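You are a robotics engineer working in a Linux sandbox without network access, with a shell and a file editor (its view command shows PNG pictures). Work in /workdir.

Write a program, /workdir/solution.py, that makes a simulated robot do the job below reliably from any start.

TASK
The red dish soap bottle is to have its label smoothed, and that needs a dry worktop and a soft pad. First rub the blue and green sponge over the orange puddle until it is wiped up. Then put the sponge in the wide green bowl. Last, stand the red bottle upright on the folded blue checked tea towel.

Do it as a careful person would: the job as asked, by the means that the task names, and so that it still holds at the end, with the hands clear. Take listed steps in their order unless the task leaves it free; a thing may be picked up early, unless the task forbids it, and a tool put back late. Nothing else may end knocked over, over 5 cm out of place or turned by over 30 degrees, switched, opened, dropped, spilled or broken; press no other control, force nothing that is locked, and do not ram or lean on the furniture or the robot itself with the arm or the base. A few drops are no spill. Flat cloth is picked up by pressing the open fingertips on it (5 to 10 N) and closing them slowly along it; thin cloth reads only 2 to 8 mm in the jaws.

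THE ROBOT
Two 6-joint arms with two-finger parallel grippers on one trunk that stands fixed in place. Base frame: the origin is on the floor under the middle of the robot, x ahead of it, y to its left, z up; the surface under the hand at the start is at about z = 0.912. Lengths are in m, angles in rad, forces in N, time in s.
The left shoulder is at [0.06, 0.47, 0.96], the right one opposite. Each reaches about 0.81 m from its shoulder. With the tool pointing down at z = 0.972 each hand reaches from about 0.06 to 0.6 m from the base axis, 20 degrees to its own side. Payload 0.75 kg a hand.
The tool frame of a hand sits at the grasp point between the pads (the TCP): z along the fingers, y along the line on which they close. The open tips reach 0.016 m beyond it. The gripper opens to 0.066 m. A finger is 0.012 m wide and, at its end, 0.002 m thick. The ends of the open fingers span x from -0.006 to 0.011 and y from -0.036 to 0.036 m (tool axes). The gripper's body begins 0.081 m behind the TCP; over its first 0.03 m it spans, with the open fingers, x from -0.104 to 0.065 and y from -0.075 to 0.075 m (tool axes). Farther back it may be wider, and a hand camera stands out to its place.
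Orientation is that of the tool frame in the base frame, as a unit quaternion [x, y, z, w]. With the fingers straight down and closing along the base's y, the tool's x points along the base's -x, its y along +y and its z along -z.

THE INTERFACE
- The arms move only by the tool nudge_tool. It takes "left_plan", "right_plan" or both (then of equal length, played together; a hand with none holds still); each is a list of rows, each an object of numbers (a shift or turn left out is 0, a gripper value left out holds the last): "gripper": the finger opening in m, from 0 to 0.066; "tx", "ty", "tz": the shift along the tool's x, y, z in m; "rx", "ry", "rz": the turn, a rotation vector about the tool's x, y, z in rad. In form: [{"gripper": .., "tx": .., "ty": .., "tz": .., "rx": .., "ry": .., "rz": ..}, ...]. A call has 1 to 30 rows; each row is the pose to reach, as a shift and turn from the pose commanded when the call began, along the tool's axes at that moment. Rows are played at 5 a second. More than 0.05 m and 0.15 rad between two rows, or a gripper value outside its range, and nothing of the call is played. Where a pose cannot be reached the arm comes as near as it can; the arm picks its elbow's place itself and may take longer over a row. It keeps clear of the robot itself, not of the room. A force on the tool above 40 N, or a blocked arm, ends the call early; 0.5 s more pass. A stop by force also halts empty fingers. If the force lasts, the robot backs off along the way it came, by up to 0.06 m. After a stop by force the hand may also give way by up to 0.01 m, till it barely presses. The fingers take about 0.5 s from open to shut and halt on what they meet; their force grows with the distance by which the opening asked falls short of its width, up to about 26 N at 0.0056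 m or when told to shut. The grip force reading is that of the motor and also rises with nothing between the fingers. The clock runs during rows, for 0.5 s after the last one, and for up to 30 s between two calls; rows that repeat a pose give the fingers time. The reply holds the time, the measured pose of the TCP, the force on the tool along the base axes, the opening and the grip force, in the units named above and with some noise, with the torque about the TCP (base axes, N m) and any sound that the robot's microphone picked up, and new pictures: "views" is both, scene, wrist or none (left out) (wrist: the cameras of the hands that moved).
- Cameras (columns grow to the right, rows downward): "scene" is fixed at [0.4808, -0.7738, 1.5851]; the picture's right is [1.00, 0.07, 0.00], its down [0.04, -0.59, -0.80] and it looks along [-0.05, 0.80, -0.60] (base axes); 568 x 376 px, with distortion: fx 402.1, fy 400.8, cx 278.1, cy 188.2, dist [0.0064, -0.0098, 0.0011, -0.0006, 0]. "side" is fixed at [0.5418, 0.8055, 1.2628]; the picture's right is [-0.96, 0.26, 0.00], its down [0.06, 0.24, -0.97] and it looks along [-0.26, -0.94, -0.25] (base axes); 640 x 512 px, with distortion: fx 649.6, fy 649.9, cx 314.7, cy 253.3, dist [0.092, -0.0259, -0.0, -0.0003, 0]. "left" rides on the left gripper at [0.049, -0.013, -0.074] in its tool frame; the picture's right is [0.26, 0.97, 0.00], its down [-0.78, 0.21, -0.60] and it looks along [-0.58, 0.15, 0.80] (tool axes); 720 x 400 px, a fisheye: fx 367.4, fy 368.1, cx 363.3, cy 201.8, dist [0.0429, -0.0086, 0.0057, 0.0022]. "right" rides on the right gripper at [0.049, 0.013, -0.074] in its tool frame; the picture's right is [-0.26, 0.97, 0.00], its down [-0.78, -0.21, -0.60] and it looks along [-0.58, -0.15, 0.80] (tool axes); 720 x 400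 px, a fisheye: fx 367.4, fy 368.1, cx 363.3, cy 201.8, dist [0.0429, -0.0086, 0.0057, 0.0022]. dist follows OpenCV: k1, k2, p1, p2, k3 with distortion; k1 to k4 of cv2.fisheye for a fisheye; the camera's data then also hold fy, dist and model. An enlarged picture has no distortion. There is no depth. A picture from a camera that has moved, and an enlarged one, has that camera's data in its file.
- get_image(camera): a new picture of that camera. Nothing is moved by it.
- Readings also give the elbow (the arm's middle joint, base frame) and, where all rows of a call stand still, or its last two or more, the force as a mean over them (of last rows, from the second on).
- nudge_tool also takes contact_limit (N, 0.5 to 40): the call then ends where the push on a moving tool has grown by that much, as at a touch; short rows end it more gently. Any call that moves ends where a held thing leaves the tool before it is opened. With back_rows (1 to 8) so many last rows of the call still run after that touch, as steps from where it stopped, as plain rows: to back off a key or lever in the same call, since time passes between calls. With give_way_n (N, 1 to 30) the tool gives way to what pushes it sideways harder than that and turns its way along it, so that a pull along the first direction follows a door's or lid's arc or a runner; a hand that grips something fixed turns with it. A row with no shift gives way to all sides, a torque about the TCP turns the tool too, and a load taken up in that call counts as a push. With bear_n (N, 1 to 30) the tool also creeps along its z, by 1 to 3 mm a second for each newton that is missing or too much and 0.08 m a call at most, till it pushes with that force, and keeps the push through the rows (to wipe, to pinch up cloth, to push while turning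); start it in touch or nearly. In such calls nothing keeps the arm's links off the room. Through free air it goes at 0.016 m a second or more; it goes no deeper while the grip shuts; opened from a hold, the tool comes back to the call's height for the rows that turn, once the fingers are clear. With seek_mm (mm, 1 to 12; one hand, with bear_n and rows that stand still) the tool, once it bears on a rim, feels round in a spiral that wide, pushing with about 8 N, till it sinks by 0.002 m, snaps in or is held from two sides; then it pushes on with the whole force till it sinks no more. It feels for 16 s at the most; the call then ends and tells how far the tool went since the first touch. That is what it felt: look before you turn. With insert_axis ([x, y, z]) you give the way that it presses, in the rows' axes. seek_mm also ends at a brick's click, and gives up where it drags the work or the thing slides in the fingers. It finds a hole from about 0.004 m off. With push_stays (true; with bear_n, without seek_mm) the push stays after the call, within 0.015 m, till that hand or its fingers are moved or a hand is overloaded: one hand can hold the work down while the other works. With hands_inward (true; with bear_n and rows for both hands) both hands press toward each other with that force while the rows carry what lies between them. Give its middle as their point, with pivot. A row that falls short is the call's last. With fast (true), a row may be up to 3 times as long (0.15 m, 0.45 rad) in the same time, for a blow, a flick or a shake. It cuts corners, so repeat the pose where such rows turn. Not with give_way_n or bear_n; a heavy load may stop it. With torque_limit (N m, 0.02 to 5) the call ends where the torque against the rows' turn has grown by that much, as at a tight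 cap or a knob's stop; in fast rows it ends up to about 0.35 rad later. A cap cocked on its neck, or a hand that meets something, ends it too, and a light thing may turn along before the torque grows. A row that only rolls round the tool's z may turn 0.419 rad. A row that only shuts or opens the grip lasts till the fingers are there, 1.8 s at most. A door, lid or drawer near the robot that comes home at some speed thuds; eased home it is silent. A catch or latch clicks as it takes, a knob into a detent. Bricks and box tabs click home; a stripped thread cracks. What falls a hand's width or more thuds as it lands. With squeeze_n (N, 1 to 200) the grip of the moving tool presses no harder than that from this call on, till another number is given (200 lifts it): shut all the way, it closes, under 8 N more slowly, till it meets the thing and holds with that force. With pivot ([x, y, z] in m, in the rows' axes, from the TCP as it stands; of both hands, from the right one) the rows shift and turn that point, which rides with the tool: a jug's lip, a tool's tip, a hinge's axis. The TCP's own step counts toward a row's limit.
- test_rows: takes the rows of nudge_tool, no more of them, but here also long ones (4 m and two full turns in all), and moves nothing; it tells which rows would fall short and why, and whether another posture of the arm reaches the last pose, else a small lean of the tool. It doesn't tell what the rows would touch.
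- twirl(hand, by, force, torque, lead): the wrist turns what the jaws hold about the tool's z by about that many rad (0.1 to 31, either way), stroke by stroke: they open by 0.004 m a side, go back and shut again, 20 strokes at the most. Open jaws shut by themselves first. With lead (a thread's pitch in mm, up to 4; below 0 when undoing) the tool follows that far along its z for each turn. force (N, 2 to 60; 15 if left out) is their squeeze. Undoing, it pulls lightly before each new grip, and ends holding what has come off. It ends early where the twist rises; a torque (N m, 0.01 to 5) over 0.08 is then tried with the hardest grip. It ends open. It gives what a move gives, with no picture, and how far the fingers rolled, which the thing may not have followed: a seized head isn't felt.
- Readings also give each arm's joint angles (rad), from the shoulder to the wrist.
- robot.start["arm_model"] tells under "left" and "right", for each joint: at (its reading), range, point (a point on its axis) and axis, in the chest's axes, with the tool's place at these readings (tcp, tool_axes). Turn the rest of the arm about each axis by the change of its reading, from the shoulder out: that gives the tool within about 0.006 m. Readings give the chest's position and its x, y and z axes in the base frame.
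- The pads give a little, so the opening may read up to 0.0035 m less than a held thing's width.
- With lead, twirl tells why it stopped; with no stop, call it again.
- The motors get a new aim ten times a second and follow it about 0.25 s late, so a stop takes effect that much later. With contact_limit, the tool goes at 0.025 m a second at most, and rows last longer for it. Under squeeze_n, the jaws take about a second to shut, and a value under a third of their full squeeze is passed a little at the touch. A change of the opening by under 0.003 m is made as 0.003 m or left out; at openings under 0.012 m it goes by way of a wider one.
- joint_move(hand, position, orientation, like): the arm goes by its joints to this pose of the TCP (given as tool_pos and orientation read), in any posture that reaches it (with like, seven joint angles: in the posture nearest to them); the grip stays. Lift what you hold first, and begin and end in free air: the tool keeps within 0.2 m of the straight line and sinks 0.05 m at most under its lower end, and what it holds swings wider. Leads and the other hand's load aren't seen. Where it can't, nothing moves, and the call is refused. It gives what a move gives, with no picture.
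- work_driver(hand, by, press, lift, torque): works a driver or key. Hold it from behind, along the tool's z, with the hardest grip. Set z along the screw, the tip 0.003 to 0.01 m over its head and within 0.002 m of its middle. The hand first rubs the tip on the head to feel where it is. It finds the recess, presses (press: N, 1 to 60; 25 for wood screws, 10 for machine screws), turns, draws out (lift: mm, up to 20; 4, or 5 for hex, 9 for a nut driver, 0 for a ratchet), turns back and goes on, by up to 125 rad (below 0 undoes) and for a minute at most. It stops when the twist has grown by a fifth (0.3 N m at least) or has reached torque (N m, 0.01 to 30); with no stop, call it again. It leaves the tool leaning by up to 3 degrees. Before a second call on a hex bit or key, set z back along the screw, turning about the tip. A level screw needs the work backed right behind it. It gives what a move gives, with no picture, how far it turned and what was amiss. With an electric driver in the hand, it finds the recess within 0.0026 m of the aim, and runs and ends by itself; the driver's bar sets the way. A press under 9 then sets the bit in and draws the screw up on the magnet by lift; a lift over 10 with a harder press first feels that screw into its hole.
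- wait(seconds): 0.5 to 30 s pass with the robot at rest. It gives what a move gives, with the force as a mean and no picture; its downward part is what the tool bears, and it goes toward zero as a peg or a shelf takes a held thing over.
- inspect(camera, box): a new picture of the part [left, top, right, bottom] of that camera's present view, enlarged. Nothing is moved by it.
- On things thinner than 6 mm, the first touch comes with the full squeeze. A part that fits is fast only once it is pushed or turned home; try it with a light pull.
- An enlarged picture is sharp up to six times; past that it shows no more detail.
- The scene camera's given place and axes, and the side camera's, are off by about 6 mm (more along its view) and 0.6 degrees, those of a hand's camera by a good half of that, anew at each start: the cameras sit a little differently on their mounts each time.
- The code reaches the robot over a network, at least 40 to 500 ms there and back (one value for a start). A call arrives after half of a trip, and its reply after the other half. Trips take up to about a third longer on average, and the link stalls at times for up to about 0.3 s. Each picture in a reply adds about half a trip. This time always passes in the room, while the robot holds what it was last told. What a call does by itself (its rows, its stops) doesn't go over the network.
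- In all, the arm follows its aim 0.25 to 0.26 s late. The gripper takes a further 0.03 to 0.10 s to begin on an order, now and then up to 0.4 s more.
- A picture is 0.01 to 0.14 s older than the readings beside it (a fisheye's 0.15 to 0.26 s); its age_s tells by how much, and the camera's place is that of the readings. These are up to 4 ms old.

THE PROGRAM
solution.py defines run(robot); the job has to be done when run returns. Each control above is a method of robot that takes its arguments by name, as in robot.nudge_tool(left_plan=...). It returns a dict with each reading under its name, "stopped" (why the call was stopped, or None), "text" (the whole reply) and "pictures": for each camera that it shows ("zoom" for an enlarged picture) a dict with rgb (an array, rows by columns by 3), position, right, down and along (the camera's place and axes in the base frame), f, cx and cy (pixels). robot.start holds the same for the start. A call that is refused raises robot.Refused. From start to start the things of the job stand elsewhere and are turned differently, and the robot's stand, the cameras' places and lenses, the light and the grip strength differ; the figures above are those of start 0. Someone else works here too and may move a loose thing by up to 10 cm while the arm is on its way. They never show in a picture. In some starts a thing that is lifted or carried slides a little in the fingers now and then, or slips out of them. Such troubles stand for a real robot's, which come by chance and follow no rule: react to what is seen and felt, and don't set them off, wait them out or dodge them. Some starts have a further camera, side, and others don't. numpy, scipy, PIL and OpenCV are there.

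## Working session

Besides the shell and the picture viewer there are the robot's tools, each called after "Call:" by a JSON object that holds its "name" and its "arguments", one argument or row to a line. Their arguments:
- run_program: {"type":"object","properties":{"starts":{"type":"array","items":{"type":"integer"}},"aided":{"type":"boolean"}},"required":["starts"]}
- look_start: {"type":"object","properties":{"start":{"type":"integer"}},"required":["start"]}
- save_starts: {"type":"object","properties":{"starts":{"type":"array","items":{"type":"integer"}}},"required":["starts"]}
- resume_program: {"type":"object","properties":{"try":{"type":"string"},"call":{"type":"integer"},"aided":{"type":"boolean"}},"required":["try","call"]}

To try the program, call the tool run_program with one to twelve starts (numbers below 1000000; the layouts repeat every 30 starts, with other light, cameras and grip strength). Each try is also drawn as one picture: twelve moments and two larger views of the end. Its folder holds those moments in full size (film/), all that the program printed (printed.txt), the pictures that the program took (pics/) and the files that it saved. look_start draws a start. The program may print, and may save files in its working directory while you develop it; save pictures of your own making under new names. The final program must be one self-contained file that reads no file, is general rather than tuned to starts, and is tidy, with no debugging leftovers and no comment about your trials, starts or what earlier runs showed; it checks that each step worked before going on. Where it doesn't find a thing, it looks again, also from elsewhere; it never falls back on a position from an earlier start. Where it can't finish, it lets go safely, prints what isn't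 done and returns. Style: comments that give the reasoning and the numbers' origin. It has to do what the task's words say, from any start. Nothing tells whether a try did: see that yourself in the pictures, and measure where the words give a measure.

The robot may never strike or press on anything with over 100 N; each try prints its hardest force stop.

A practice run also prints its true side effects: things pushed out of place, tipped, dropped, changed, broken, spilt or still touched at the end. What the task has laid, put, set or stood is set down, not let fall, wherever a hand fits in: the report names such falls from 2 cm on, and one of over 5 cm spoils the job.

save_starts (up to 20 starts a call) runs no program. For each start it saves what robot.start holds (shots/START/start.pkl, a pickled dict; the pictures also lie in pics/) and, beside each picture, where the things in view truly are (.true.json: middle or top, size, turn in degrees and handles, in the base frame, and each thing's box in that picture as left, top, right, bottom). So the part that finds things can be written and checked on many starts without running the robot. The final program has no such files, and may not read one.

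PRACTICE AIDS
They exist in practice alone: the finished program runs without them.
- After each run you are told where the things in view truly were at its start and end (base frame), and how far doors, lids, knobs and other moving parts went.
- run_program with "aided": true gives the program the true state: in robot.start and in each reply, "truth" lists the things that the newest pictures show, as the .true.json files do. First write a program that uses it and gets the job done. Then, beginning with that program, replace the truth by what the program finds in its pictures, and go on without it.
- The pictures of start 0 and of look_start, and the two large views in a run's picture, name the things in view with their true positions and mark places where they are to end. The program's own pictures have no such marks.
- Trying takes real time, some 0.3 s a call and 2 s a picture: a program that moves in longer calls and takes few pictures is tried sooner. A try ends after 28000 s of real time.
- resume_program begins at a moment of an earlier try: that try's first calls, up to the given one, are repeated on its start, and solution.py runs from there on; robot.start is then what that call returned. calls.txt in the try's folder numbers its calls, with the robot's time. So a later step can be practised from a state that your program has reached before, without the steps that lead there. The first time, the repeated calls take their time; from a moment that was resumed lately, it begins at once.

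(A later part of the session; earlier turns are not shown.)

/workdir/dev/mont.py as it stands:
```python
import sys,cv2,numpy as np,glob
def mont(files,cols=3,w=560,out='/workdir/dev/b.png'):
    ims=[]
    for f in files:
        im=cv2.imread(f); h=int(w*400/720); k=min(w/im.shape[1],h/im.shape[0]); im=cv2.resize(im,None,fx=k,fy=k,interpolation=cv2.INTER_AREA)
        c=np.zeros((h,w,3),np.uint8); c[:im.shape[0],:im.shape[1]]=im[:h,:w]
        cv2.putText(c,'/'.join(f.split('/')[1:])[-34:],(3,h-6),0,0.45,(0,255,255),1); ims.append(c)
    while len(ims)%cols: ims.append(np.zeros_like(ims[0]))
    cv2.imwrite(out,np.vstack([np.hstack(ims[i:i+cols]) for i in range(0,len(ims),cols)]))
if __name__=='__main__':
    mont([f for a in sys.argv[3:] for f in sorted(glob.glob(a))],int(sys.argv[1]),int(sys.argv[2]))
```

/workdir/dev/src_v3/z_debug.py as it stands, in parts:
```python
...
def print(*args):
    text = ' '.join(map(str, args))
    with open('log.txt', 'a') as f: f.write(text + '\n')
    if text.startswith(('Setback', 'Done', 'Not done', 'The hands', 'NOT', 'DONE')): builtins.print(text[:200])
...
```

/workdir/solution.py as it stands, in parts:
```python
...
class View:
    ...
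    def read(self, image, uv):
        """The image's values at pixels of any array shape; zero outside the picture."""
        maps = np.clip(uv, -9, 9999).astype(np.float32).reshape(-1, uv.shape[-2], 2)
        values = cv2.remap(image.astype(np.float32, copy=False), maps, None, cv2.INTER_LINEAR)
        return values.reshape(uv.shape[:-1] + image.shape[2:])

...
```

View /workdir/dev/b.png

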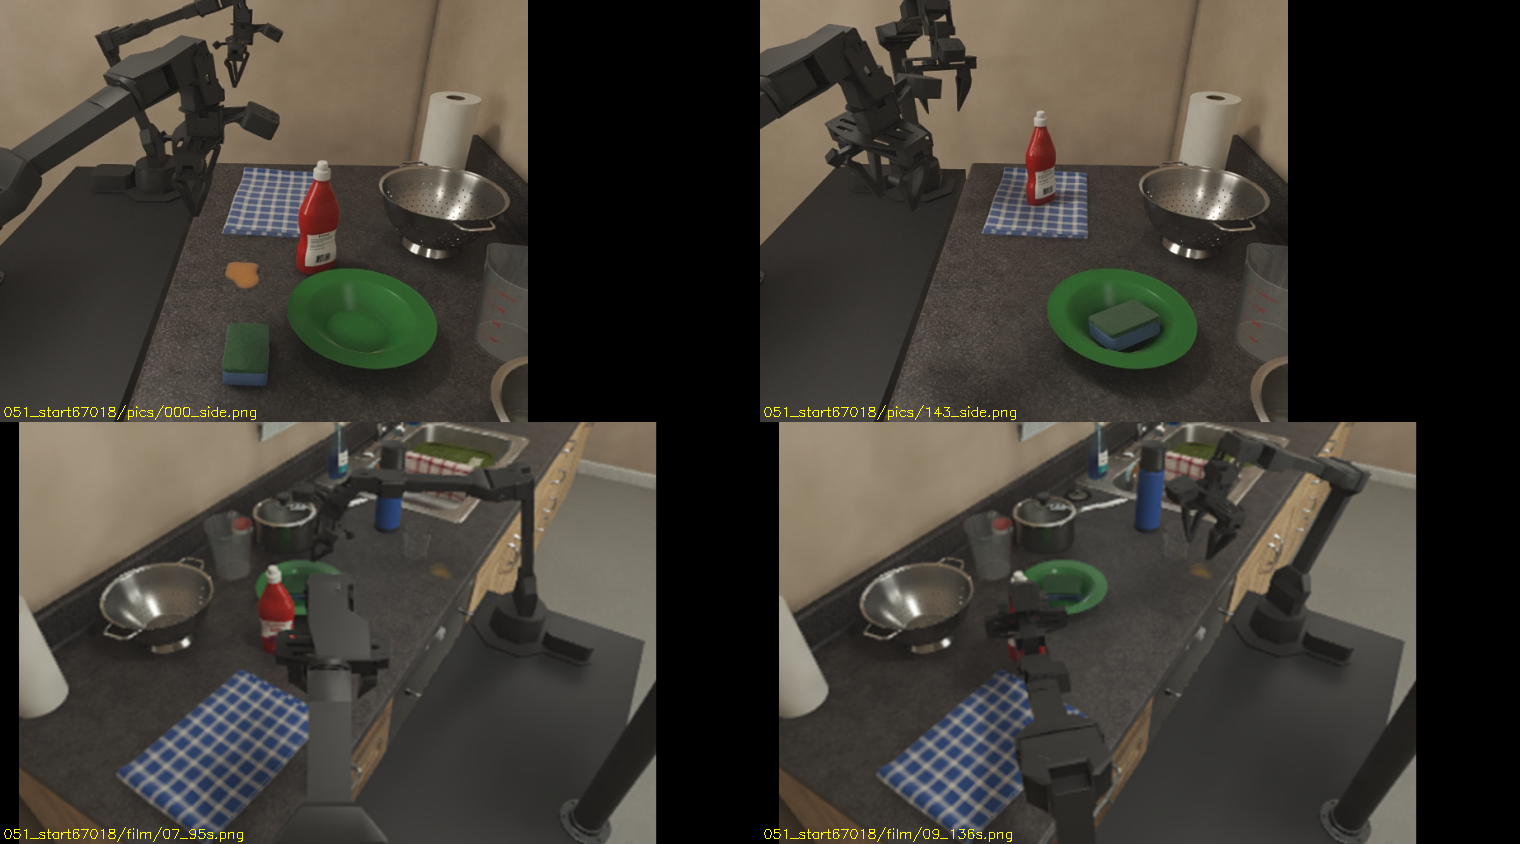

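Call:
{"name": "run_program", "arguments": {
  "starts": [72000,73021,74012,75008,76002,77024,78016,79007,80029,81020,82011,83002]
}}

```text
start 72000: the program ran to its end; ended at 187 s after 134 calls; force stops 0; side effects: none; picture: runs/052_start72000/film.png
truly, at the start (base frame, m): block sponge middle [0.28, -0.316, 0.928]; pasta bowl middle [0.55, -0.2, 0.934], turned -90.0 degrees; dish soap squeeze bottle middle [0.483, 0.019, 1.024], turned -1.0 degrees; tea towel middle [0.418, 0.25, 0.915], its own corners [[0.293, 0.092, 0.913], [0.298, 0.093, 0.915], [0.297, 0.1, 0.916], [0.297, 0.105, 0.918]], 26% lying open; top left unit drawer middle [0.506, 0.17, 0.776], slid to 0.0 (shut 0.0, open 0.6)
truly, at the end (base frame, m): block sponge middle [0.552, -0.201, 0.936]; pasta bowl middle [0.55, -0.2, 0.934], turned -90.0 degrees; dish soap squeeze bottle middle [0.426, 0.255, 1.027], turned -16.0 degrees; tea towel middle [0.418, 0.25, 0.915], its own corners [[0.293, 0.092, 0.913], [0.298, 0.093, 0.915], [0.297, 0.1, 0.916], [0.297, 0.105, 0.918]], 26% lying open; dishwasher program dial middle [0.235, -0.395, 0.795], turned to 0.0 degrees (shut 0.0, open 240.0); tumbler middle [0.39, -0.54, 0.958], turned -90.0 degrees
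truly, parts that move: top left unit drawer slides from 0 (shut) to 600 (open) mm: 0 at the start, 0 to 0 on the way, 0 at the end; second left unit drawer slides from 0 (shut) to 600 (open) mm: 0 at the start, 0 to 0 on the way, 0 at the end; dial turns from 0 (shut) to 355 (open) degrees: 0 at the start, 0 to 0 on the way, 0 at the end; dishwasher program dial turns from 0 (shut) to 240 (open) degrees: 0 at the start, 0 to 0 on the way, 0 at the end
Setback: the bottle has slid in the fingers.
Done: the puddle is wiped up, the sponge is in the bowl, and the bottle stands on the towel.

start 73021: the program ran to its end; ended at 155 s after 104 calls; force stops 0; side effects: none; picture: runs/052_start73021/film.png
truly, at the start (base frame, m): block sponge middle [0.333, -0.234, 0.928]; pasta bowl middle [0.6, -0.2, 0.934], turned -90.0 degrees; dish soap squeeze bottle middle [0.492, 0.023, 1.024], turned 85.0 degrees; tea towel middle [0.468, 0.25, 0.915], its own corners [[0.343, 0.092, 0.913], [0.348, 0.093, 0.915], [0.347, 0.1, 0.916], [0.347, 0.105, 0.918]], 26% lying open; tumbler middle [0.44, -0.54, 0.958], turned -90.0 degrees
truly, at the end (base frame, m): block sponge middle [0.603, -0.203, 0.937]; pasta bowl middle [0.6, -0.2, 0.934], turned -90.0 degrees; dish soap squeeze bottle middle [0.478, 0.251, 1.027], turned 116.0 degrees; tea towel middle [0.468, 0.25, 0.915], its own corners [[0.343, 0.092, 0.913], [0.348, 0.093, 0.915], [0.347, 0.1, 0.916], [0.347, 0.105, 0.918]], 26% lying open; dishwasher program dial middle [0.285, -0.395, 0.795], turned to 0.0 degrees (shut 0.0, open 240.0); tumbler middle [0.44, -0.54, 0.958], turned -90.0 degrees
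truly, parts that move: top left unit drawer slides from 0 (shut) to 600 (open) mm: 0 at the start, 0 to 0 on the way, 0 at the end; second left unit drawer slides from 0 (shut) to 600 (open) mm: 0 at the start, 0 to 0 on the way, 0 at the end; dial turns from 0 (shut) to 355 (open) degrees: 0 at the start, 0 to 0 on the way, 0 at the end; dishwasher program dial turns from 0 (shut) to 240 (open) degrees: 0 at the start, 0 to 0 on the way, 0 at the end
Done: the puddle is wiped up, the sponge is in the bowl, and the bottle stands on the towel.

start 74012: the program ran to its end; ended at 258 s after 149 calls; force stops 0; side effects: none; picture: runs/052_start74012/film.png
truly, at the start (base frame, m): block sponge middle [0.303, -0.248, 0.928]; pasta bowl middle [0.55, -0.15, 0.934], turned -90.0 degrees; dish soap squeeze bottle middle [0.526, 0.047, 1.024], turned -71.0 degrees; tea towel middle [0.418, 0.3, 0.915], its own corners [[0.293, 0.142, 0.913], [0.298, 0.143, 0.915], [0.297, 0.15, 0.916], [0.297, 0.155, 0.918]], 26% lying open; tumbler middle [0.39, -0.49, 0.958], turned -90.0 degrees; dishwasher program dial middle [0.235, -0.345, 0.795], turned to 0.0 degrees (shut 0.0, open 240.0)
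truly, at the end (base frame, m): block sponge middle [0.543, -0.163, 0.942]; pasta bowl middle [0.55, -0.15, 0.934], turned -90.0 degrees; dish soap squeeze bottle middle [0.417, 0.284, 1.027], turned -52.0 degrees; tea towel middle [0.418, 0.3, 0.915], its own corners [[0.293, 0.142, 0.913], [0.298, 0.143, 0.915], [0.297, 0.15, 0.916], [0.297, 0.155, 0.918]], 26% lying open; dishwasher program dial middle [0.235, -0.345, 0.795], turned to 0.0 degrees (shut 0.0, open 240.0); tumbler middle [0.39, -0.49, 0.958], turned -90.0 degrees
truly, parts that move: dishwasher program dial turns from 0 (shut) to 240 (open) degrees: 0 at the start, 0 to 0 on the way, 0 at the end; top left unit drawer slides from 0 (shut) to 600 (open) mm: 0 at the start, 0 to 0 on the way, 0 at the end; dishwasher power button slides from 0 (shut) to 2 (open) mm: -0 at the start, -0 to -0 on the way, -0 at the end; dishwasher start button slides from 0 (shut) to 2 (open) mm: -0 at the start, -0 to -0 on the way, -0 at the end; second left unit drawer slides from 0 (shut) to 600 (open) mm: 0 at the start, 0 to 0 on the way, 0 at the end; dial turns from 0 (shut) to 355 (open) degrees: 0 at the start, 0 to 0 on the way, 0 at the end
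Setback: the bottle has slid in the fingers.
Done: the puddle is wiped up, the sponge is in the bowl, and the bottle stands on the towel.

start 75008: the program ran to its end; ended at 195 s after 148 calls; force stops 0; side effects: none; picture: runs/052_start75008/film.png
truly, at the start (base frame, m): block sponge middle [0.406, -0.136, 0.928]; pasta bowl middle [0.65, -0.15, 0.934], turned -90.0 degrees; dish soap squeeze bottle middle [0.58, 0.028, 1.024], turned 15.0 degrees; tea towel middle [0.518, 0.3, 0.915], its own corners [[0.393, 0.142, 0.913], [0.398, 0.143, 0.915], [0.397, 0.15, 0.916], [0.397, 0.155, 0.918]], 26% lying open; dishwasher program dial middle [0.335, -0.345, 0.795], turned to 0.0 degrees (shut 0.0, open 240.0)
truly, at the end (base frame, m): block sponge middle [0.657, -0.149, 0.938]; pasta bowl middle [0.65, -0.15, 0.934], turned -90.0 degrees; dish soap squeeze bottle middle [0.532, 0.307, 1.027], turned 40.0 degrees; tea towel middle [0.518, 0.3, 0.915], its own corners [[0.393, 0.142, 0.913], [0.398, 0.143, 0.915], [0.397, 0.15, 0.916], [0.397, 0.155, 0.918]], 26% lying open; dishwasher power button middle [0.344, -0.285, 0.789], slid to -0.0 (shut 0.0, open 0.002); dishwasher program dial middle [0.335, -0.345, 0.795], turned to 0.0 degrees (shut 0.0, open 240.0); tumbler middle [0.49, -0.49, 0.958], turned -90.0 degrees
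truly, parts that move: dishwasher program dial turns from 0 (shut) to 240 (open) degrees: 0 at the start, 0 to 0 on the way, 0 at the end; top left unit drawer slides from 0 (shut) to 600 (open) mm: 0 at the start, 0 to 0 on the way, 0 at the end; second left unit drawer slides from 0 (shut) to 600 (open) mm: 0 at the start, 0 to 0 on the way, 0 at the end; dial turns from 0 (shut) to 355 (open) degrees: 0 at the start, 0 to 0 on the way, 0 at the end; dishwasher power button slides from 0 (shut) to 2 (open) mm: -0 at the start, -0 to -0 on the way, -0 at the end
Done: the puddle is wiped up, the sponge is in the bowl, and the bottle stands on the towel.

start 76002: the program ran to its end; ended at 166 s after 103 calls; force stops 0; side effects: none; picture: runs/052_start76002/film.png
truly, at the start (base frame, m): block sponge middle [0.332, -0.173, 0.928]; pasta bowl middle [0.6, -0.2, 0.934], turned -90.0 degrees; dish soap squeeze bottle middle [0.554, 0.042, 1.024], turned -16.0 degrees; tea towel middle [0.468, 0.25, 0.915], its own corners [[0.343, 0.092, 0.913], [0.348, 0.093, 0.915], [0.347, 0.1, 0.916], [0.347, 0.105, 0.918]], 26% lying open; dishwasher program dial middle [0.285, -0.395, 0.795], turned to 0.0 degrees (shut 0.0, open 240.0); tumbler middle [0.44, -0.54, 0.958], turned -90.0 degrees
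truly, at the end (base frame, m): block sponge middle [0.61, -0.204, 0.94]; pasta bowl middle [0.6, -0.2, 0.934], turned -90.0 degrees; dish soap squeeze bottle middle [0.477, 0.257, 1.027], turned -20.0 degrees; tea towel middle [0.468, 0.25, 0.915], its own corners [[0.343, 0.092, 0.913], [0.348, 0.093, 0.915], [0.347, 0.1, 0.916], [0.347, 0.105, 0.918]], 26% lying open; dishwasher program dial middle [0.285, -0.395, 0.795], turned to 0.0 degrees (shut 0.0, open 240.0); tumbler middle [0.44, -0.54, 0.958], turned -90.0 degrees
truly, parts that move: dishwasher program dial turns from 0 (shut) to 240 (open) degrees: 0 at the start, 0 to 0 on the way, 0 at the end; top left unit drawer slides from 0 (shut) to 600 (open) mm: 0 at the start, 0 to 0 on the way, 0 at the end; dishwasher power button slides from 0 (shut) to 2 (open) mm: -0 at the start, -0 to -0 on the way, -0 at the end; second left unit drawer slides from 0 (shut) to 600 (open) mm: 0 at the start, 0 to 0 on the way, 0 at the end; dial turns from 0 (shut) to 355 (open) degrees: 0 at the start, 0 to 0 on the way, 0 at the end
Done: the puddle is wiped up, the sponge is in the bowl, and the bottle stands on the towel.

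start 77024: the program ran to its end; ended at 195 s after 137 calls; force stops 0; side effects: none; picture: runs/052_start77024/film.png
truly, at the start (base frame, m): block sponge middle [0.412, -0.336, 0.928]; pasta bowl middle [0.6, -0.2, 0.934], turned -90.0 degrees; dish soap squeeze bottle middle [0.531, -0.03, 1.024], turned 100.0 degrees; tea towel middle [0.468, 0.25, 0.915], its own corners [[0.343, 0.092, 0.913], [0.348, 0.093, 0.915], [0.347, 0.1, 0.916], [0.347, 0.105, 0.918]], 26% lying open; dishwasher program dial middle [0.285, -0.395, 0.795], turned to 0.0 degrees (shut 0.0, open 240.0)
truly, at the end (base frame, m): block sponge middle [0.598, -0.2, 0.936]; pasta bowl middle [0.6, -0.2, 0.934], turned -90.0 degrees; dish soap squeeze bottle middle [0.476, 0.242, 1.027], turned 125.0 degrees; tea towel middle [0.468, 0.25, 0.915], its own corners [[0.343, 0.092, 0.913], [0.348, 0.093, 0.915], [0.347, 0.1, 0.916], [0.347, 0.105, 0.918]], 26% lying open; dishwasher program dial middle [0.285, -0.395, 0.795], turned to 0.0 degrees (shut 0.0, open 240.0); tumbler middle [0.44, -0.54, 0.958], turned -90.0 degrees
truly, parts that move: dishwasher program dial turns from 0 (shut) to 240 (open) degrees: 0 at the start, 0 to 0 on the way, 0 at the end; top left unit drawer slides from 0 (shut) to 600 (open) mm: 0 at the start, 0 to 0 on the way, 0 at the end; second left unit drawer slides from 0 (shut) to 600 (open) mm: 0 at the start, 0 to 0 on the way, 0 at the end
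Done: the puddle is wiped up, the sponge is in the bowl, and the bottle stands on the towel.

start 78016: the program ran to its end; ended at 203 s after 154 calls; force stops 0; side effects: none; picture: runs/052_start78016/film.png
truly, at the start (base frame, m): block sponge middle [0.324, -0.193, 0.928]; pasta bowl middle [0.6, -0.2, 0.934], turned -90.0 degrees; dish soap squeeze bottle middle [0.527, -0.031, 1.024], turned 84.0 degrees; tea towel middle [0.468, 0.25, 0.915], its own corners [[0.343, 0.092, 0.913], [0.348, 0.093, 0.915], [0.347, 0.1, 0.916], [0.347, 0.105, 0.918]], 26% lying open; tumbler middle [0.44, -0.54, 0.958], turned -90.0 degrees
truly, at the end (base frame, m): block sponge middle [0.604, -0.208, 0.938]; pasta bowl middle [0.6, -0.2, 0.934], turned -90.0 degrees; dish soap squeeze bottle middle [0.478, 0.251, 1.028], turned 108.0 degrees; tea towel middle [0.468, 0.25, 0.915], its own corners [[0.343, 0.092, 0.913], [0.348, 0.093, 0.915], [0.347, 0.1, 0.916], [0.347, 0.105, 0.918]], 26% lying open; dishwasher program dial middle [0.285, -0.395, 0.795], turned to 0.0 degrees (shut 0.0, open 240.0); tumbler middle [0.44, -0.54, 0.958], turned -90.0 degrees
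truly, parts that move: top left unit drawer slides from 0 (shut) to 600 (open) mm: 0 at the start, 0 to 0 on the way, 0 at the end; dishwasher program dial turns from 0 (shut) to 240 (open) degrees: 0 at the start, 0 to 0 on the way, 0 at the end; second left unit drawer slides from 0 (shut) to 600 (open) mm: 0 at the start, 0 to 0 on the way, 0 at the end; dial turns from 0 (shut) to 355 (open) degrees: 0 at the start, 0 to 0 on the way, 0 at the end
Done: the puddle is wiped up, the sponge is in the bowl, and the bottle stands on the towel.

start 79007: the program ran to its end; ended at 235 s after 170 calls; force stops 0; side effects: none; picture: runs/052_start79007/film.png
truly, at the start (base frame, m): block sponge middle [0.34, -0.215, 0.928]; pasta bowl middle [0.55, -0.15, 0.934], turned -90.0 degrees; dish soap squeeze bottle middle [0.452, 0.037, 1.024], turned -91.0 degrees; tea towel middle [0.418, 0.3, 0.915], its own corners [[0.293, 0.142, 0.913], [0.298, 0.143, 0.915], [0.297, 0.15, 0.916], [0.297, 0.155, 0.918]], 26% lying open; tumbler middle [0.39, -0.49, 0.958], turned -90.0 degrees
truly, at the end (base frame, m): block sponge middle [0.553, -0.133, 0.944]; pasta bowl middle [0.55, -0.15, 0.934], turned -90.0 degrees; dish soap squeeze bottle middle [0.435, 0.297, 1.027], turned -29.0 degrees; tea towel middle [0.418, 0.3, 0.915], its own corners [[0.293, 0.142, 0.913], [0.298, 0.143, 0.915], [0.297, 0.15, 0.916], [0.297, 0.155, 0.918]], 26% lying open; tumbler middle [0.39, -0.49, 0.958], turned -90.0 degrees; dishwasher program dial middle [0.235, -0.345, 0.795], turned to 0.0 degrees (shut 0.0, open 240.0)
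truly, parts that move: top left unit drawer slides from 0 (shut) to 600 (open) mm: 0 at the start, 0 to 0 on the way, 0 at the end; second left unit drawer slides from 0 (shut) to 600 (open) mm: 0 at the start, 0 to 0 on the way, 0 at the end; dial turns from 0 (shut) to 355 (open) degrees: 0 at the start, 0 to 0 on the way, 0 at the end; dishwasher program dial turns from 0 (shut) to 240 (open) degrees: 0 at the start, 0 to 0 on the way, 0 at the end
Setback: the bottle has slid in the fingers.
Setback: the bottle has slid in the fingers.
Done: the puddle is wiped up, the sponge is in the bowl, and the bottle stands on the towel.

start 80029: the program ran to its end; ended at 195 s after 140 calls; force stops 0; side effects: none; picture: runs/052_start80029/film.png
truly, at the start (base frame, m): block sponge middle [0.348, -0.195, 0.928]; pasta bowl middle [0.55, -0.15, 0.934], turned -90.0 degrees; dish soap squeeze bottle middle [0.491, 0.084, 1.024], turned -81.0 degrees; tea towel middle [0.418, 0.3, 0.915], its own corners [[0.293, 0.142, 0.913], [0.298, 0.143, 0.915], [0.297, 0.15, 0.916], [0.297, 0.155, 0.918]], 26% lying open; tumbler middle [0.39, -0.49, 0.958], turned -90.0 degrees
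truly, at the end (base frame, m): block sponge middle [0.55, -0.149, 0.937]; pasta bowl middle [0.55, -0.15, 0.934], turned -90.0 degrees; dish soap squeeze bottle middle [0.428, 0.292, 1.027], turned -60.0 degrees; tea towel middle [0.418, 0.3, 0.915], its own corners [[0.293, 0.142, 0.913], [0.298, 0.143, 0.915], [0.297, 0.15, 0.916], [0.297, 0.155, 0.918]], 26% lying open; tumbler middle [0.39, -0.49, 0.958], turned -90.0 degrees; dishwasher program dial middle [0.235, -0.345, 0.795], turned to 0.0 degrees (shut 0.0, open 240.0)
truly, parts that move: top left unit drawer slides from 0 (shut) to 600 (open) mm: 0 at the start, 0 to 0 on the way, 0 at the end; second left unit drawer slides from 0 (shut) to 600 (open) mm: 0 at the start, 0 to 0 on the way, 0 at the end; dial turns from 0 (shut) to 355 (open) degrees: 0 at the start, 0 to 0 on the way, 0 at the end; dishwasher program dial turns from 0 (shut) to 240 (open) degrees: 0 at the start, 0 to 0 on the way, 0 at the end
Setback: the bottle has slid in the fingers.
Done: the puddle is wiped up, the sponge is in the bowl, and the bottle stands on the towel.

start 81020: the program ran to its end; ended at 196 s after 148 calls; force stops 0; side effects: none; picture: runs/052_start81020/film.png
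truly, at the start (base frame, m): block sponge middle [0.368, -0.282, 0.928]; pasta bowl middle [0.6, -0.2, 0.934], turned -90.0 degrees; dish soap squeeze bottle middle [0.553, -0.02, 1.024], turned 177.0 degrees; tea towel middle [0.468, 0.25, 0.915], its own corners [[0.343, 0.092, 0.913], [0.348, 0.093, 0.915], [0.347, 0.1, 0.916], [0.347, 0.105, 0.918]], 26% lying open; dishwasher program dial middle [0.285, -0.395, 0.795], turned to 0.0 degrees (shut 0.0, open 240.0)
truly, at the end (base frame, m): block sponge middle [0.599, -0.195, 0.937]; pasta bowl middle [0.6, -0.2, 0.934], turned -90.0 degrees; dish soap squeeze bottle middle [0.478, 0.242, 1.027], turned -161.0 degrees; tea towel middle [0.468, 0.25, 0.915], its own corners [[0.343, 0.092, 0.913], [0.348, 0.093, 0.915], [0.347, 0.1, 0.916], [0.347, 0.105, 0.918]], 26% lying open; dishwasher program dial middle [0.285, -0.395, 0.795], turned to 0.0 degrees (shut 0.0, open 240.0); tumbler middle [0.44, -0.54, 0.958], turned -90.0 degrees
truly, parts that move: dishwasher program dial turns from 0 (shut) to 240 (open) degrees: 0 at the start, 0 to 0 on the way, 0 at the end; top left unit drawer slides from 0 (shut) to 600 (open) mm: 0 at the start, 0 to 0 on the way, 0 at the end; second left unit drawer slides from 0 (shut) to 600 (open) mm: 0 at the start, 0 to 0 on the way, 0 at the end; dial turns from 0 (shut) to 355 (open) degrees: 0 at the start, 0 to 0 on the way, 0 at the end
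Done: the puddle is wiped up, the sponge is in the bowl, and the bottle stands on the towel.

start 82011: the program ran to its end; ended at 269 s after 203 calls; force stops 0; side effects: none; picture: runs/052_start82011/film.png
truly, at the start (base frame, m): block sponge middle [0.433, -0.231, 0.928]; pasta bowl middle [0.65, -0.15, 0.934], turned -90.0 degrees; dish soap squeeze bottle middle [0.629, 0.053, 1.024], turned -40.0 degrees; tea towel middle [0.518, 0.3, 0.915], its own corners [[0.393, 0.142, 0.913], [0.398, 0.143, 0.915], [0.397, 0.15, 0.916], [0.397, 0.155, 0.918]], 26% lying open; dishwasher program dial middle [0.335, -0.345, 0.795], turned to 0.0 degrees (shut 0.0, open 240.0)
truly, at the end (base frame, m): block sponge middle [0.651, -0.16, 0.939]; pasta bowl middle [0.65, -0.15, 0.934], turned -90.0 degrees; dish soap squeeze bottle middle [0.519, 0.301, 1.027], turned -18.0 degrees; tea towel middle [0.518, 0.3, 0.915], its own corners [[0.393, 0.142, 0.913], [0.398, 0.143, 0.915], [0.397, 0.15, 0.916], [0.398, 0.155, 0.918]], 26% lying open; dishwasher power button middle [0.344, -0.285, 0.789], slid to -0.0 (shut 0.0, open 0.002); dishwasher program dial middle [0.335, -0.345, 0.795], turned to 0.0 degrees (shut 0.0, open 240.0); tumbler middle [0.49, -0.49, 0.958], turned -90.0 degrees
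truly, parts that move: dishwasher program dial turns from 0 (shut) to 240 (open) degrees: 0 at the start, 0 to 0 on the way, 0 at the end; top left unit drawer slides from 0 (shut) to 600 (open) mm: 0 at the start, 0 to 0 on the way, 0 at the end; second left unit drawer slides from 0 (shut) to 600 (open) mm: 0 at the start, 0 to 0 on the way, 0 at the end; dial turns from 0 (shut) to 355 (open) degrees: 0 at the start, 0 to 0 on the way, 0 at the end; dishwasher power button slides from 0 (shut) to 2 (open) mm: -0 at the start, -0 to -0 on the way, -0 at the end
Setback: the bottle has slid in the fingers.
Done: the puddle is wiped up, the sponge is in the bowl, and the bottle stands on the towel.

start 83002: the program ran to its end; ended at 182 s after 136 calls; force stops 0; side effects: none; picture: runs/052_start83002/film.png
truly, at the start (base frame, m): block sponge middle [0.393, -0.292, 0.928]; pasta bowl middle [0.65, -0.2, 0.934], turned -90.0 degrees; dish soap squeeze bottle middle [0.608, 0.008, 1.024], turned -89.0 degrees; tea towel middle [0.518, 0.25, 0.915], its own corners [[0.393, 0.092, 0.913], [0.398, 0.093, 0.915], [0.397, 0.1, 0.916], [0.397, 0.105, 0.918]], 26% lying open; dishwasher program dial middle [0.335, -0.395, 0.795], turned to 0.0 degrees (shut 0.0, open 240.0)
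truly, at the end (base frame, m): block sponge middle [0.652, -0.204, 0.937]; pasta bowl middle [0.65, -0.2, 0.934], turned -90.0 degrees; dish soap squeeze bottle middle [0.517, 0.241, 1.027], turned -60.0 degrees; tea towel middle [0.518, 0.25, 0.915], its own corners [[0.393, 0.091, 0.913], [0.398, 0.093, 0.915], [0.397, 0.1, 0.916], [0.398, 0.104, 0.918]], 26% lying open; dishwasher program dial middle [0.335, -0.395, 0.795], turned to 0.0 degrees (shut 0.0, open 240.0); tumbler middle [0.49, -0.54, 0.958], turned -90.0 degrees
truly, parts that move: dishwasher program dial turns from 0 (shut) to 240 (open) degrees: 0 at the start, 0 to 0 on the way, 0 at the end; top left unit drawer slides from 0 (shut) to 600 (open) mm: 0 at the start, 0 to 0 on the way, 0 at the end; second left unit drawer slides from 0 (shut) to 600 (open) mm: 0 at the start, 0 to 0 on the way, 0 at the end; dial turns from 0 (shut) to 355 (open) degrees: 0 at the start, 0 to 0 on the way, 0 at the end
Done: the puddle is wiped up, the sponge is in the bowl, and the bottle stands on the towel.
```

```bash
cd /workdir && python3 dev/mont.py 4 480 $(for d in runs/052_*; do ls $d/film/00_* $d/film/11_*; done); python3 -c "
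for s in [184013,285024,386005,487016,588027,689009,790026,891010,992013,193038,294021,395014]: print(s%30,end=' ')"
```

```text
23 24 25 26 27 29 6 10 3 18 21 4 
```

View /workdir/dev/b.png

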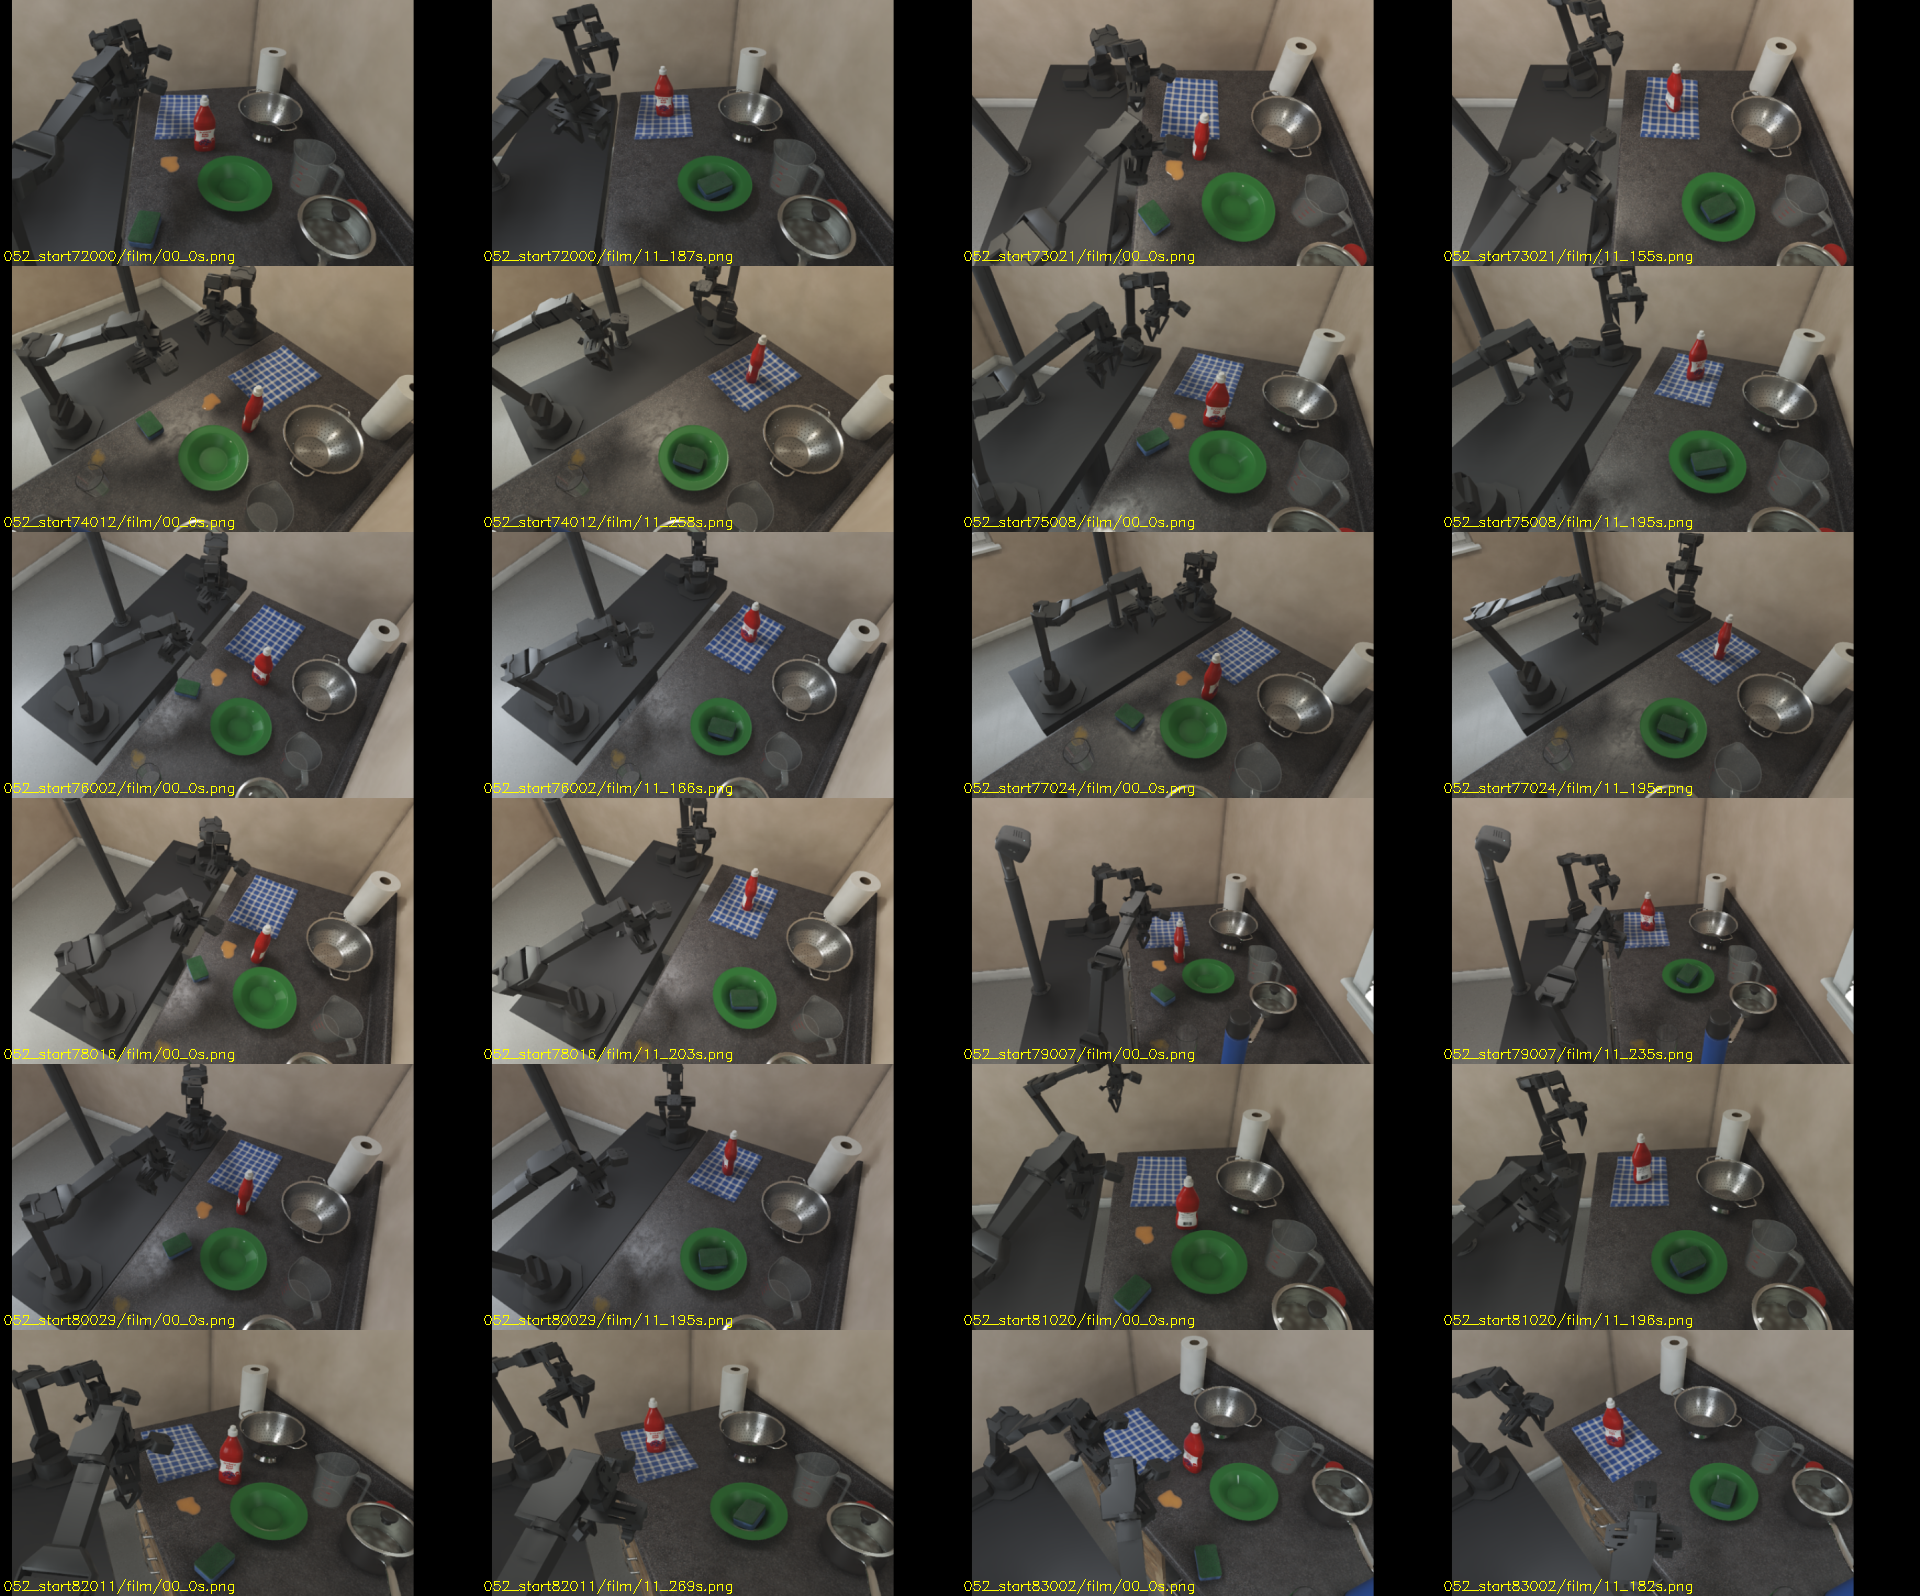

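```bash
cd /workdir && python3 - <<'E'
import ast,re,collections
src=open('solution.py').read(); t=ast.parse(src)
defs=set()
for n in ast.walk(t):
    if isinstance(n,(ast.FunctionDef,ast.ClassDef)): defs.add(n.name)
    if isinstance(n,ast.Name) and isinstance(n.ctx,ast.Store): defs.add(n.id)
    if isinstance(n,ast.Attribute) and isinstance(n.ctx,ast.Store): defs.add(n.attr)
    if isinstance(n,ast.alias): defs.add((n.asname or n.name))
    if isinstance(n,ast.arg): defs.add(n.arg)
used=set()
for n in ast.walk(t):
    if isinstance(n,ast.Name) and isinstance(n.ctx,ast.Load): used.add(n.id)
    if isinstance(n,ast.Attribute) and isinstance(n.ctx,ast.Load): used.add(n.attr)
print('unused',sorted(defs-used))
# per-function unused locals
for f in ast.walk(t):
    if isinstance(f,ast.FunctionDef):
        st={n.id for n in ast.walk(f) if isinstance(n,ast.Name) and isinstance(n.ctx,ast.Store)}|{a.arg for a in f.args.args}
        ld={n.id for n in ast.walk(f) if isinstance(n,ast.Name) and isinstance(n.ctx,ast.Load)}
        if st-ld-{'_','self'}: print(f.name,st-ld-{'_','self'})
print([ (i+1,l.strip()) for i,l in enumerate(src.split('\n')) if re.search(r'trial|earlier run|start \d|debug|open\(|truth|TODO',l)])
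print([ (i+1,l.strip()) for i,l in enumerate(src.split('\n')) if 'print(' in l])
E
sed -n '/^class Job/,/Looking ---/p' solution.py; sed -n '/def pick_bottle/,$p' solution.py
python3 dev/mont.py 2 760 runs/052_start83002/pics/000_side.png $(ls runs/052_start83002/pics/*_side.png | tail -1) runs/052_start83002/film/06_* runs/052_start83002/film/08_*
```

```text
unused ['_', 'run']
[(1251, "# Each round presses harder; the fingertips' corners start 10 mm up. A faint tint that")]
[(1025, 'print(f"Setback: {error}.")'), (1532, 'print(f"The hands couldn\'t be cleared: {further}.")'), (1533, 'print(f"Not done ({error}): {\'; \'.join(steps)}.")'), (1535, 'print("Done: the puddle is wiped up, the sponge is in the bowl, and the bottle stands on the towel.")')]
class Job:
    # Leaning the fingers forward lengthens the reach and takes the hand's mount away from the
    # bottle. Much more would bring the camera, which is under them, down on the bowl's rim.
    SPONGE_TILT = np.radians(28)
    # The fingertips' height as they hold the sponge; their lower corners are 3 mm lower still.
    TIP_HEIGHT = 0.013
    # In line with its arm, as it works, the hand lies this much under its reading. Turned across
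    # to pick the sponge up it errs by 5 mm more or less, so heights aren't taken over from there.
    SAG = 0.003
    # The open fingers are only 3 mm wider than the sponge, and the hand is good to 2 mm a side.
    # So one finger leads, comes down with room to spare and shoves the sponge sideways a little;
    # that leaves the whole play to the other finger. Stages, as `sponge_pose` takes them:
    HOVER = [(0.006, 0.12, 0.26), (0.006, 0.07, 0.26), (0.006, 0.041, 0.26)]
    ENTRY = [(0.006, 0.022, 0.26), (-0.004, 0.022, 0.26), (-0.011, 0.021, 0.0), (-0.012, TIP_HEIGHT, 0.0)]
    # The sponge is soft: 2 cm of squeeze give about 5 N, ample for its weight and the rubbing.
    # Empty fingers read 1 N at most.
    SPONGE_GRIP, SPONGE_FELT = 0.038, 2.0
    # The bottle is held with level fingers, which keeps the elbow well bent: near full stretch the
    # joints' friction reads as 40 N. Tilted up a little, the wrist never has to be straight.
    CAP_AIM, CAP_TILT = (CAP_LOW + CAP_HIGH) / 2, np.radians(92)
    # Held at this height, its shoulder leaves the open fingers 9 mm a side. Should it slip, it drops
    # by its lift and the relieved arm rises, 35 mm in all: it lands with its cap still held.
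    BOTTLE_HOLD = 0.176
    # The shoulder tapers by up to 23 degrees, so it may slide till the pads are on the cap. That
    # calls for a new grip, but an arm in which it slides again puts up with ever higher holds.
    HIGHEST_HOLD, HOLD_STEP = CAP_LOW - 0.003, 0.009
    # How near to the shoulder a level hand can come, and between which distances it can work.
    LEVEL_NEAREST, CAP_NEAREST, CAP_REACH = 0.29, 0.35, 0.76
    # With the bottle 0.68 m out the shoulder's motor still raises the arm; at 0.70 m it stalls.
    STRONG = 0.675
    # Up to this tilt the wrist is bent downward wherever the hand is.
    STEEP = np.radians(55)
    # Loads travel low, so that a slip is no great fall. The bottle has to pass the towel's fold.
    SPONGE_LIFT, BOTTLE_LIFT = 0.018, TOWEL_FOLD + 0.004

    def __init__(self, robot):
        self.robot = robot
        self.arms = {side: Arm(robot, side) for side in ("left", "right")}
        self.left, self.right = self.arms["left"], self.arms["right"]
        self.fixed = [name for name in ("scene", "side") if name in robot.start["pictures"]]
        # By how much each camera's given place has to be shifted to agree with the right hand.
        self.shift = {}
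        self.bowl = self.bottle = self.puddle = self.towel = None
        # Which arm holds something, what it is, and its points in tool axes.
        self.holder = self.held = self.load = None
        # The hand's tilt and height at which the sponge was taken off the worktop.
        self.sponge_tilt = self.sponge_height = None
        # For the held bottle: the hand's axes, its error, and the ground's z as that hand reads it;
        # how far above its foot it is held, and the ends of its way.
        self.bottle_axes = self.hand_error = self.ground = self.hold = self.way = None
        self.strong, self.highest_hold = self.STRONG, dict.fromkeys(self.arms, self.HIGHEST_HOLD)

    # ----- Looking -----------------------------------------------------------------------------
    def pick_bottle(self, arm):
        """Aim at the cap, and take the bottle below it: there it fits the jaws however it is turned."""
        bottle = self.face_bottle(arm)
        # Hand and fixed camera mostly agree within 2 cm. If not, the bottle may have been moved,
        # and the fixed camera needs the arm out of its way to tell.
        if apart(bottle.put(CAP_LOW * UP), self.bottle.place) > 0.022:
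            self.stand_back(arm)
            self.locate_bottle()
            bottle = self.face_bottle(arm)
        arm.swing(*self.cap_pose(arm, bottle, 0.13))
        for back in (0.09, 0.04, 0.0, 0.0, 0.0, 0.0, 0.0):
            self.move(arm, *self.cap_pose(arm, bottle, back), step=0.015)
            bottle = self.sight_cap(arm, bottle)
            position, axes = self.cap_pose(arm, bottle, back)
            miss = position - arm.position
            if back == 0 and max(abs(miss @ axes[:, :2])) < 0.002 and np.linalg.norm(miss) < 0.005:
                break
        shoulder = position - (self.CAP_AIM - self.BOTTLE_HOLD) * bottle.axes[:, 2]
        self.move(arm, shoulder, axes, step=0.008, within=0.0045)
        arm.grip(0.0)
        self.hold = self.sight_hold(arm)
        if arm.opening < 1.5 * CAP_R or abs(self.hold - self.BOTTLE_HOLD) > 0.015:
            raise Setback("the fingers missed the bottle's shoulder")
        # A level hand's reading is up to 3 cm off, and the way is planned in the cameras' terms.
        self.hand_error = arm.polar(arm.position) - arm.polar(self.bottle.place)
        self.holder, self.held, self.way = arm, "bottle", [self.bottle.place] * 2
        self.load = (bottle.put(BOTTLE_BODY) - arm.position) @ arm.axes
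        self.ground = arm.position[2] - self.hold
        self.bottle_axes = turn("z", -arm.heading_to(arm.position)) @ arm.axes

    def sight_hold(self, arm):
        """How far above its foot the bottle is held, from where its red ends at the cap's near rim."""
        view = self.view(arm.side, past_bottle=False)
        heights = np.arange(-0.035, 0.04, 0.0005)
        points = arm.put(box(-heights, np.linspace(-0.006, 0.006, 7), [-CAP_R - 0.003]))
        red = view.read(view.red, view.project(points).reshape(len(heights), -1, 2)).mean(axis=1) > 0.4
        return CAP_LOW - heights[red].max(initial=heights[0])

    def held_at(self, arm):
        """The held bottle's distance and heading from the shoulder, as the fixed cameras would see it."""
        return arm.polar(arm.position) - self.hand_error

    def clearance(self, arm):
        """How high the held bottle's foot is over the ground that it was taken from."""
        return arm.position[2] - self.hold - self.ground

    def haul(self, arm, radius, heading, lift):
        """Take the bottle along an arc round the shoulder, on which no joint has to turn back."""
        start, end = np.r_[self.held_at(arm), self.clearance(arm)], np.array([radius, heading, lift])
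        # Rows of 14 mm along the worktop, or 7 mm up or down.
        count = 1 + int(np.linalg.norm((end - start) * [1, radius, 2]) / 0.014)
        poses = []
        for radius, heading, lift in np.linspace(start, end, count + 1)[1:] + np.r_[self.hand_error, 0.0]:
            position = at_height(arm.shoulder + radius * level(heading), self.ground - TABLE + self.hold + lift)
            axes = turn("z", heading) @ self.bottle_axes
            poses.append((arm.by_elbow(position, axes) if start[0] > self.strong else position, axes))
        self.drive(arm, poses, hold=2)

    def carry_bottle(self, arm, goal, by_any_hold=False):
        """Lift the bottle and carry it in short legs, and see after each how it sits in the fingers.

        If it slips, it lands with its top still between the fingers, and no call stops for that.
        Dragged on like this, it topples after 4 cm (10 degrees), so a leg is 2.5 cm at most.
        """
        start, end = self.held_at(arm), arm.polar(goal)
        self.way = [at_height(arm.shoulder + start[0] * level(start[1]), 0), goal]
        arm.band = arm.LADEN
        self.drive(arm, [(arm.position, arm.axes)], hold=1)
        if end[0] < start[0] - 0.01 and self.clearance(arm) < 0.01:
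            # Rising at this slant is the shoulder's work alone, and so shows whether it is up to it.
            start[0] -= 0.35 * self.BOTTLE_LIFT
        length = np.linalg.norm((end - start) * [1, max(start[0], end[0])])
        for point in np.linspace(start, end, 2 + int(length / 0.025)):
            for _ in range(3):
                self.haul(arm, *point, self.BOTTLE_LIFT)
                sag = self.BOTTLE_LIFT - self.clearance(arm)
                self.hold = self.sight_hold(arm)
                if self.hold > self.highest_hold[arm.side] and not by_any_hold:
                    self.highest_hold[arm.side] = min(self.highest_hold[arm.side] + self.HOLD_STEP, CAP_HIGH)
                    raise Setback("the bottle has slid in the fingers")
                if abs(self.BOTTLE_LIFT - self.clearance(arm)) < 0.005:
                    break
            if sag > 0.01:
                self.strong = min(self.strong, self.held_at(arm)[0] - 0.015)
                raise Setback("the arm can't bear the bottle so far out")

    def leave_edge(self, arm):
        """On the towel's edge the bottle would topple: go on or back till its foot is 2 cm clear."""
        way = np.linspace(*map(arm.polar, self.way), 60)
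        places = np.array([at_height(arm.shoulder + radius * level(heading), 0) for radius, heading in way])
        clear = abs(towel_depth(self.towel, places)) > BOTTLE[0, 1] + 0.02
        clear[[0, -1]] = True
        distances = np.linalg.norm((way - self.held_at(arm)) * [1, way[0, 0]], axis=1)
        nearest = np.where(clear, distances, np.inf).argmin()
        if distances[nearest] > 0.015:
            self.carry_bottle(arm, places[nearest], by_any_hold=True)

    def put_down_bottle(self, arm):
        """Lower the bottle till the hand bears on it with 5 N, and let go."""
        if self.clearance(arm) > 0.016:
            self.haul(arm, *self.held_at(arm), 0.011)
        # The joints' friction may pass for the ground at first, and the clearance is good to 5 mm.
        for unsure in (0.001, 0.003, 0.005):
            self.drive(arm, [(arm.position, arm.axes)], hold=9, bear_n=5, insert_axis=(-UP @ arm.axes).tolist())
            if self.clearance(arm) < TOWEL_H + unsure:
                break
        # After pressing down, the command leads shoulder and elbow that way.
        arm.lag = arm.FREE[1] * [0, 1, 1]
        self.bottle = Thing(at_height(arm.position, 0))
        self.release(arm)

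    def stand_bottle(self):
        for _ in range(6):
            self.locate_bottle()
            self.locate_towel()
            # So near the middle, the foot is 2.5 cm or more from any edge.
            if apart(self.bottle.place, self.towel.place) < TOWEL_W / 2 - BOTTLE[0, 1] - 0.025:
                return
            self.locate_bowl()
            arm, _ = self.plan_carry([self.left, self.right], self.bottle.place)
            self.pick_bottle(arm)
            place = self.bottle.place
            for _ in range(3):
                _, place = self.plan_carry([arm], place)
                self.carry_bottle(arm, place)
                # The towel may have been moved meanwhile.
                aimed = self.towel
                self.locate_towel()
                if apart(aimed.place, self.towel.place) < max(aimed.error, self.towel.error):
                    break
            self.put_down_bottle(arm)
            self.stand_back(arm)
        raise Setback("the bottle doesn't stand on the towel")


def run(robot):
    job = Job(robot)
    steps = {"finding the puddle": job.survey, "wiping up the puddle": job.wipe,
             "putting the sponge in the bowl": job.stow_sponge, "standing the bottle on the towel": job.stand_bottle}
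    for name in list(steps):
        try:
            job.attempt(steps[name])
            del steps[name]
        except Setback as error:
            try:
                job.recover()
            except (Setback, robot.Refused) as further:
                print(f"The hands couldn't be cleared: {further}.")
            print(f"Not done ({error}): {'; '.join(steps)}.")
            return
    print("Done: the puddle is wiped up, the sponge is in the bowl, and the bottle stands on the towel.")
```

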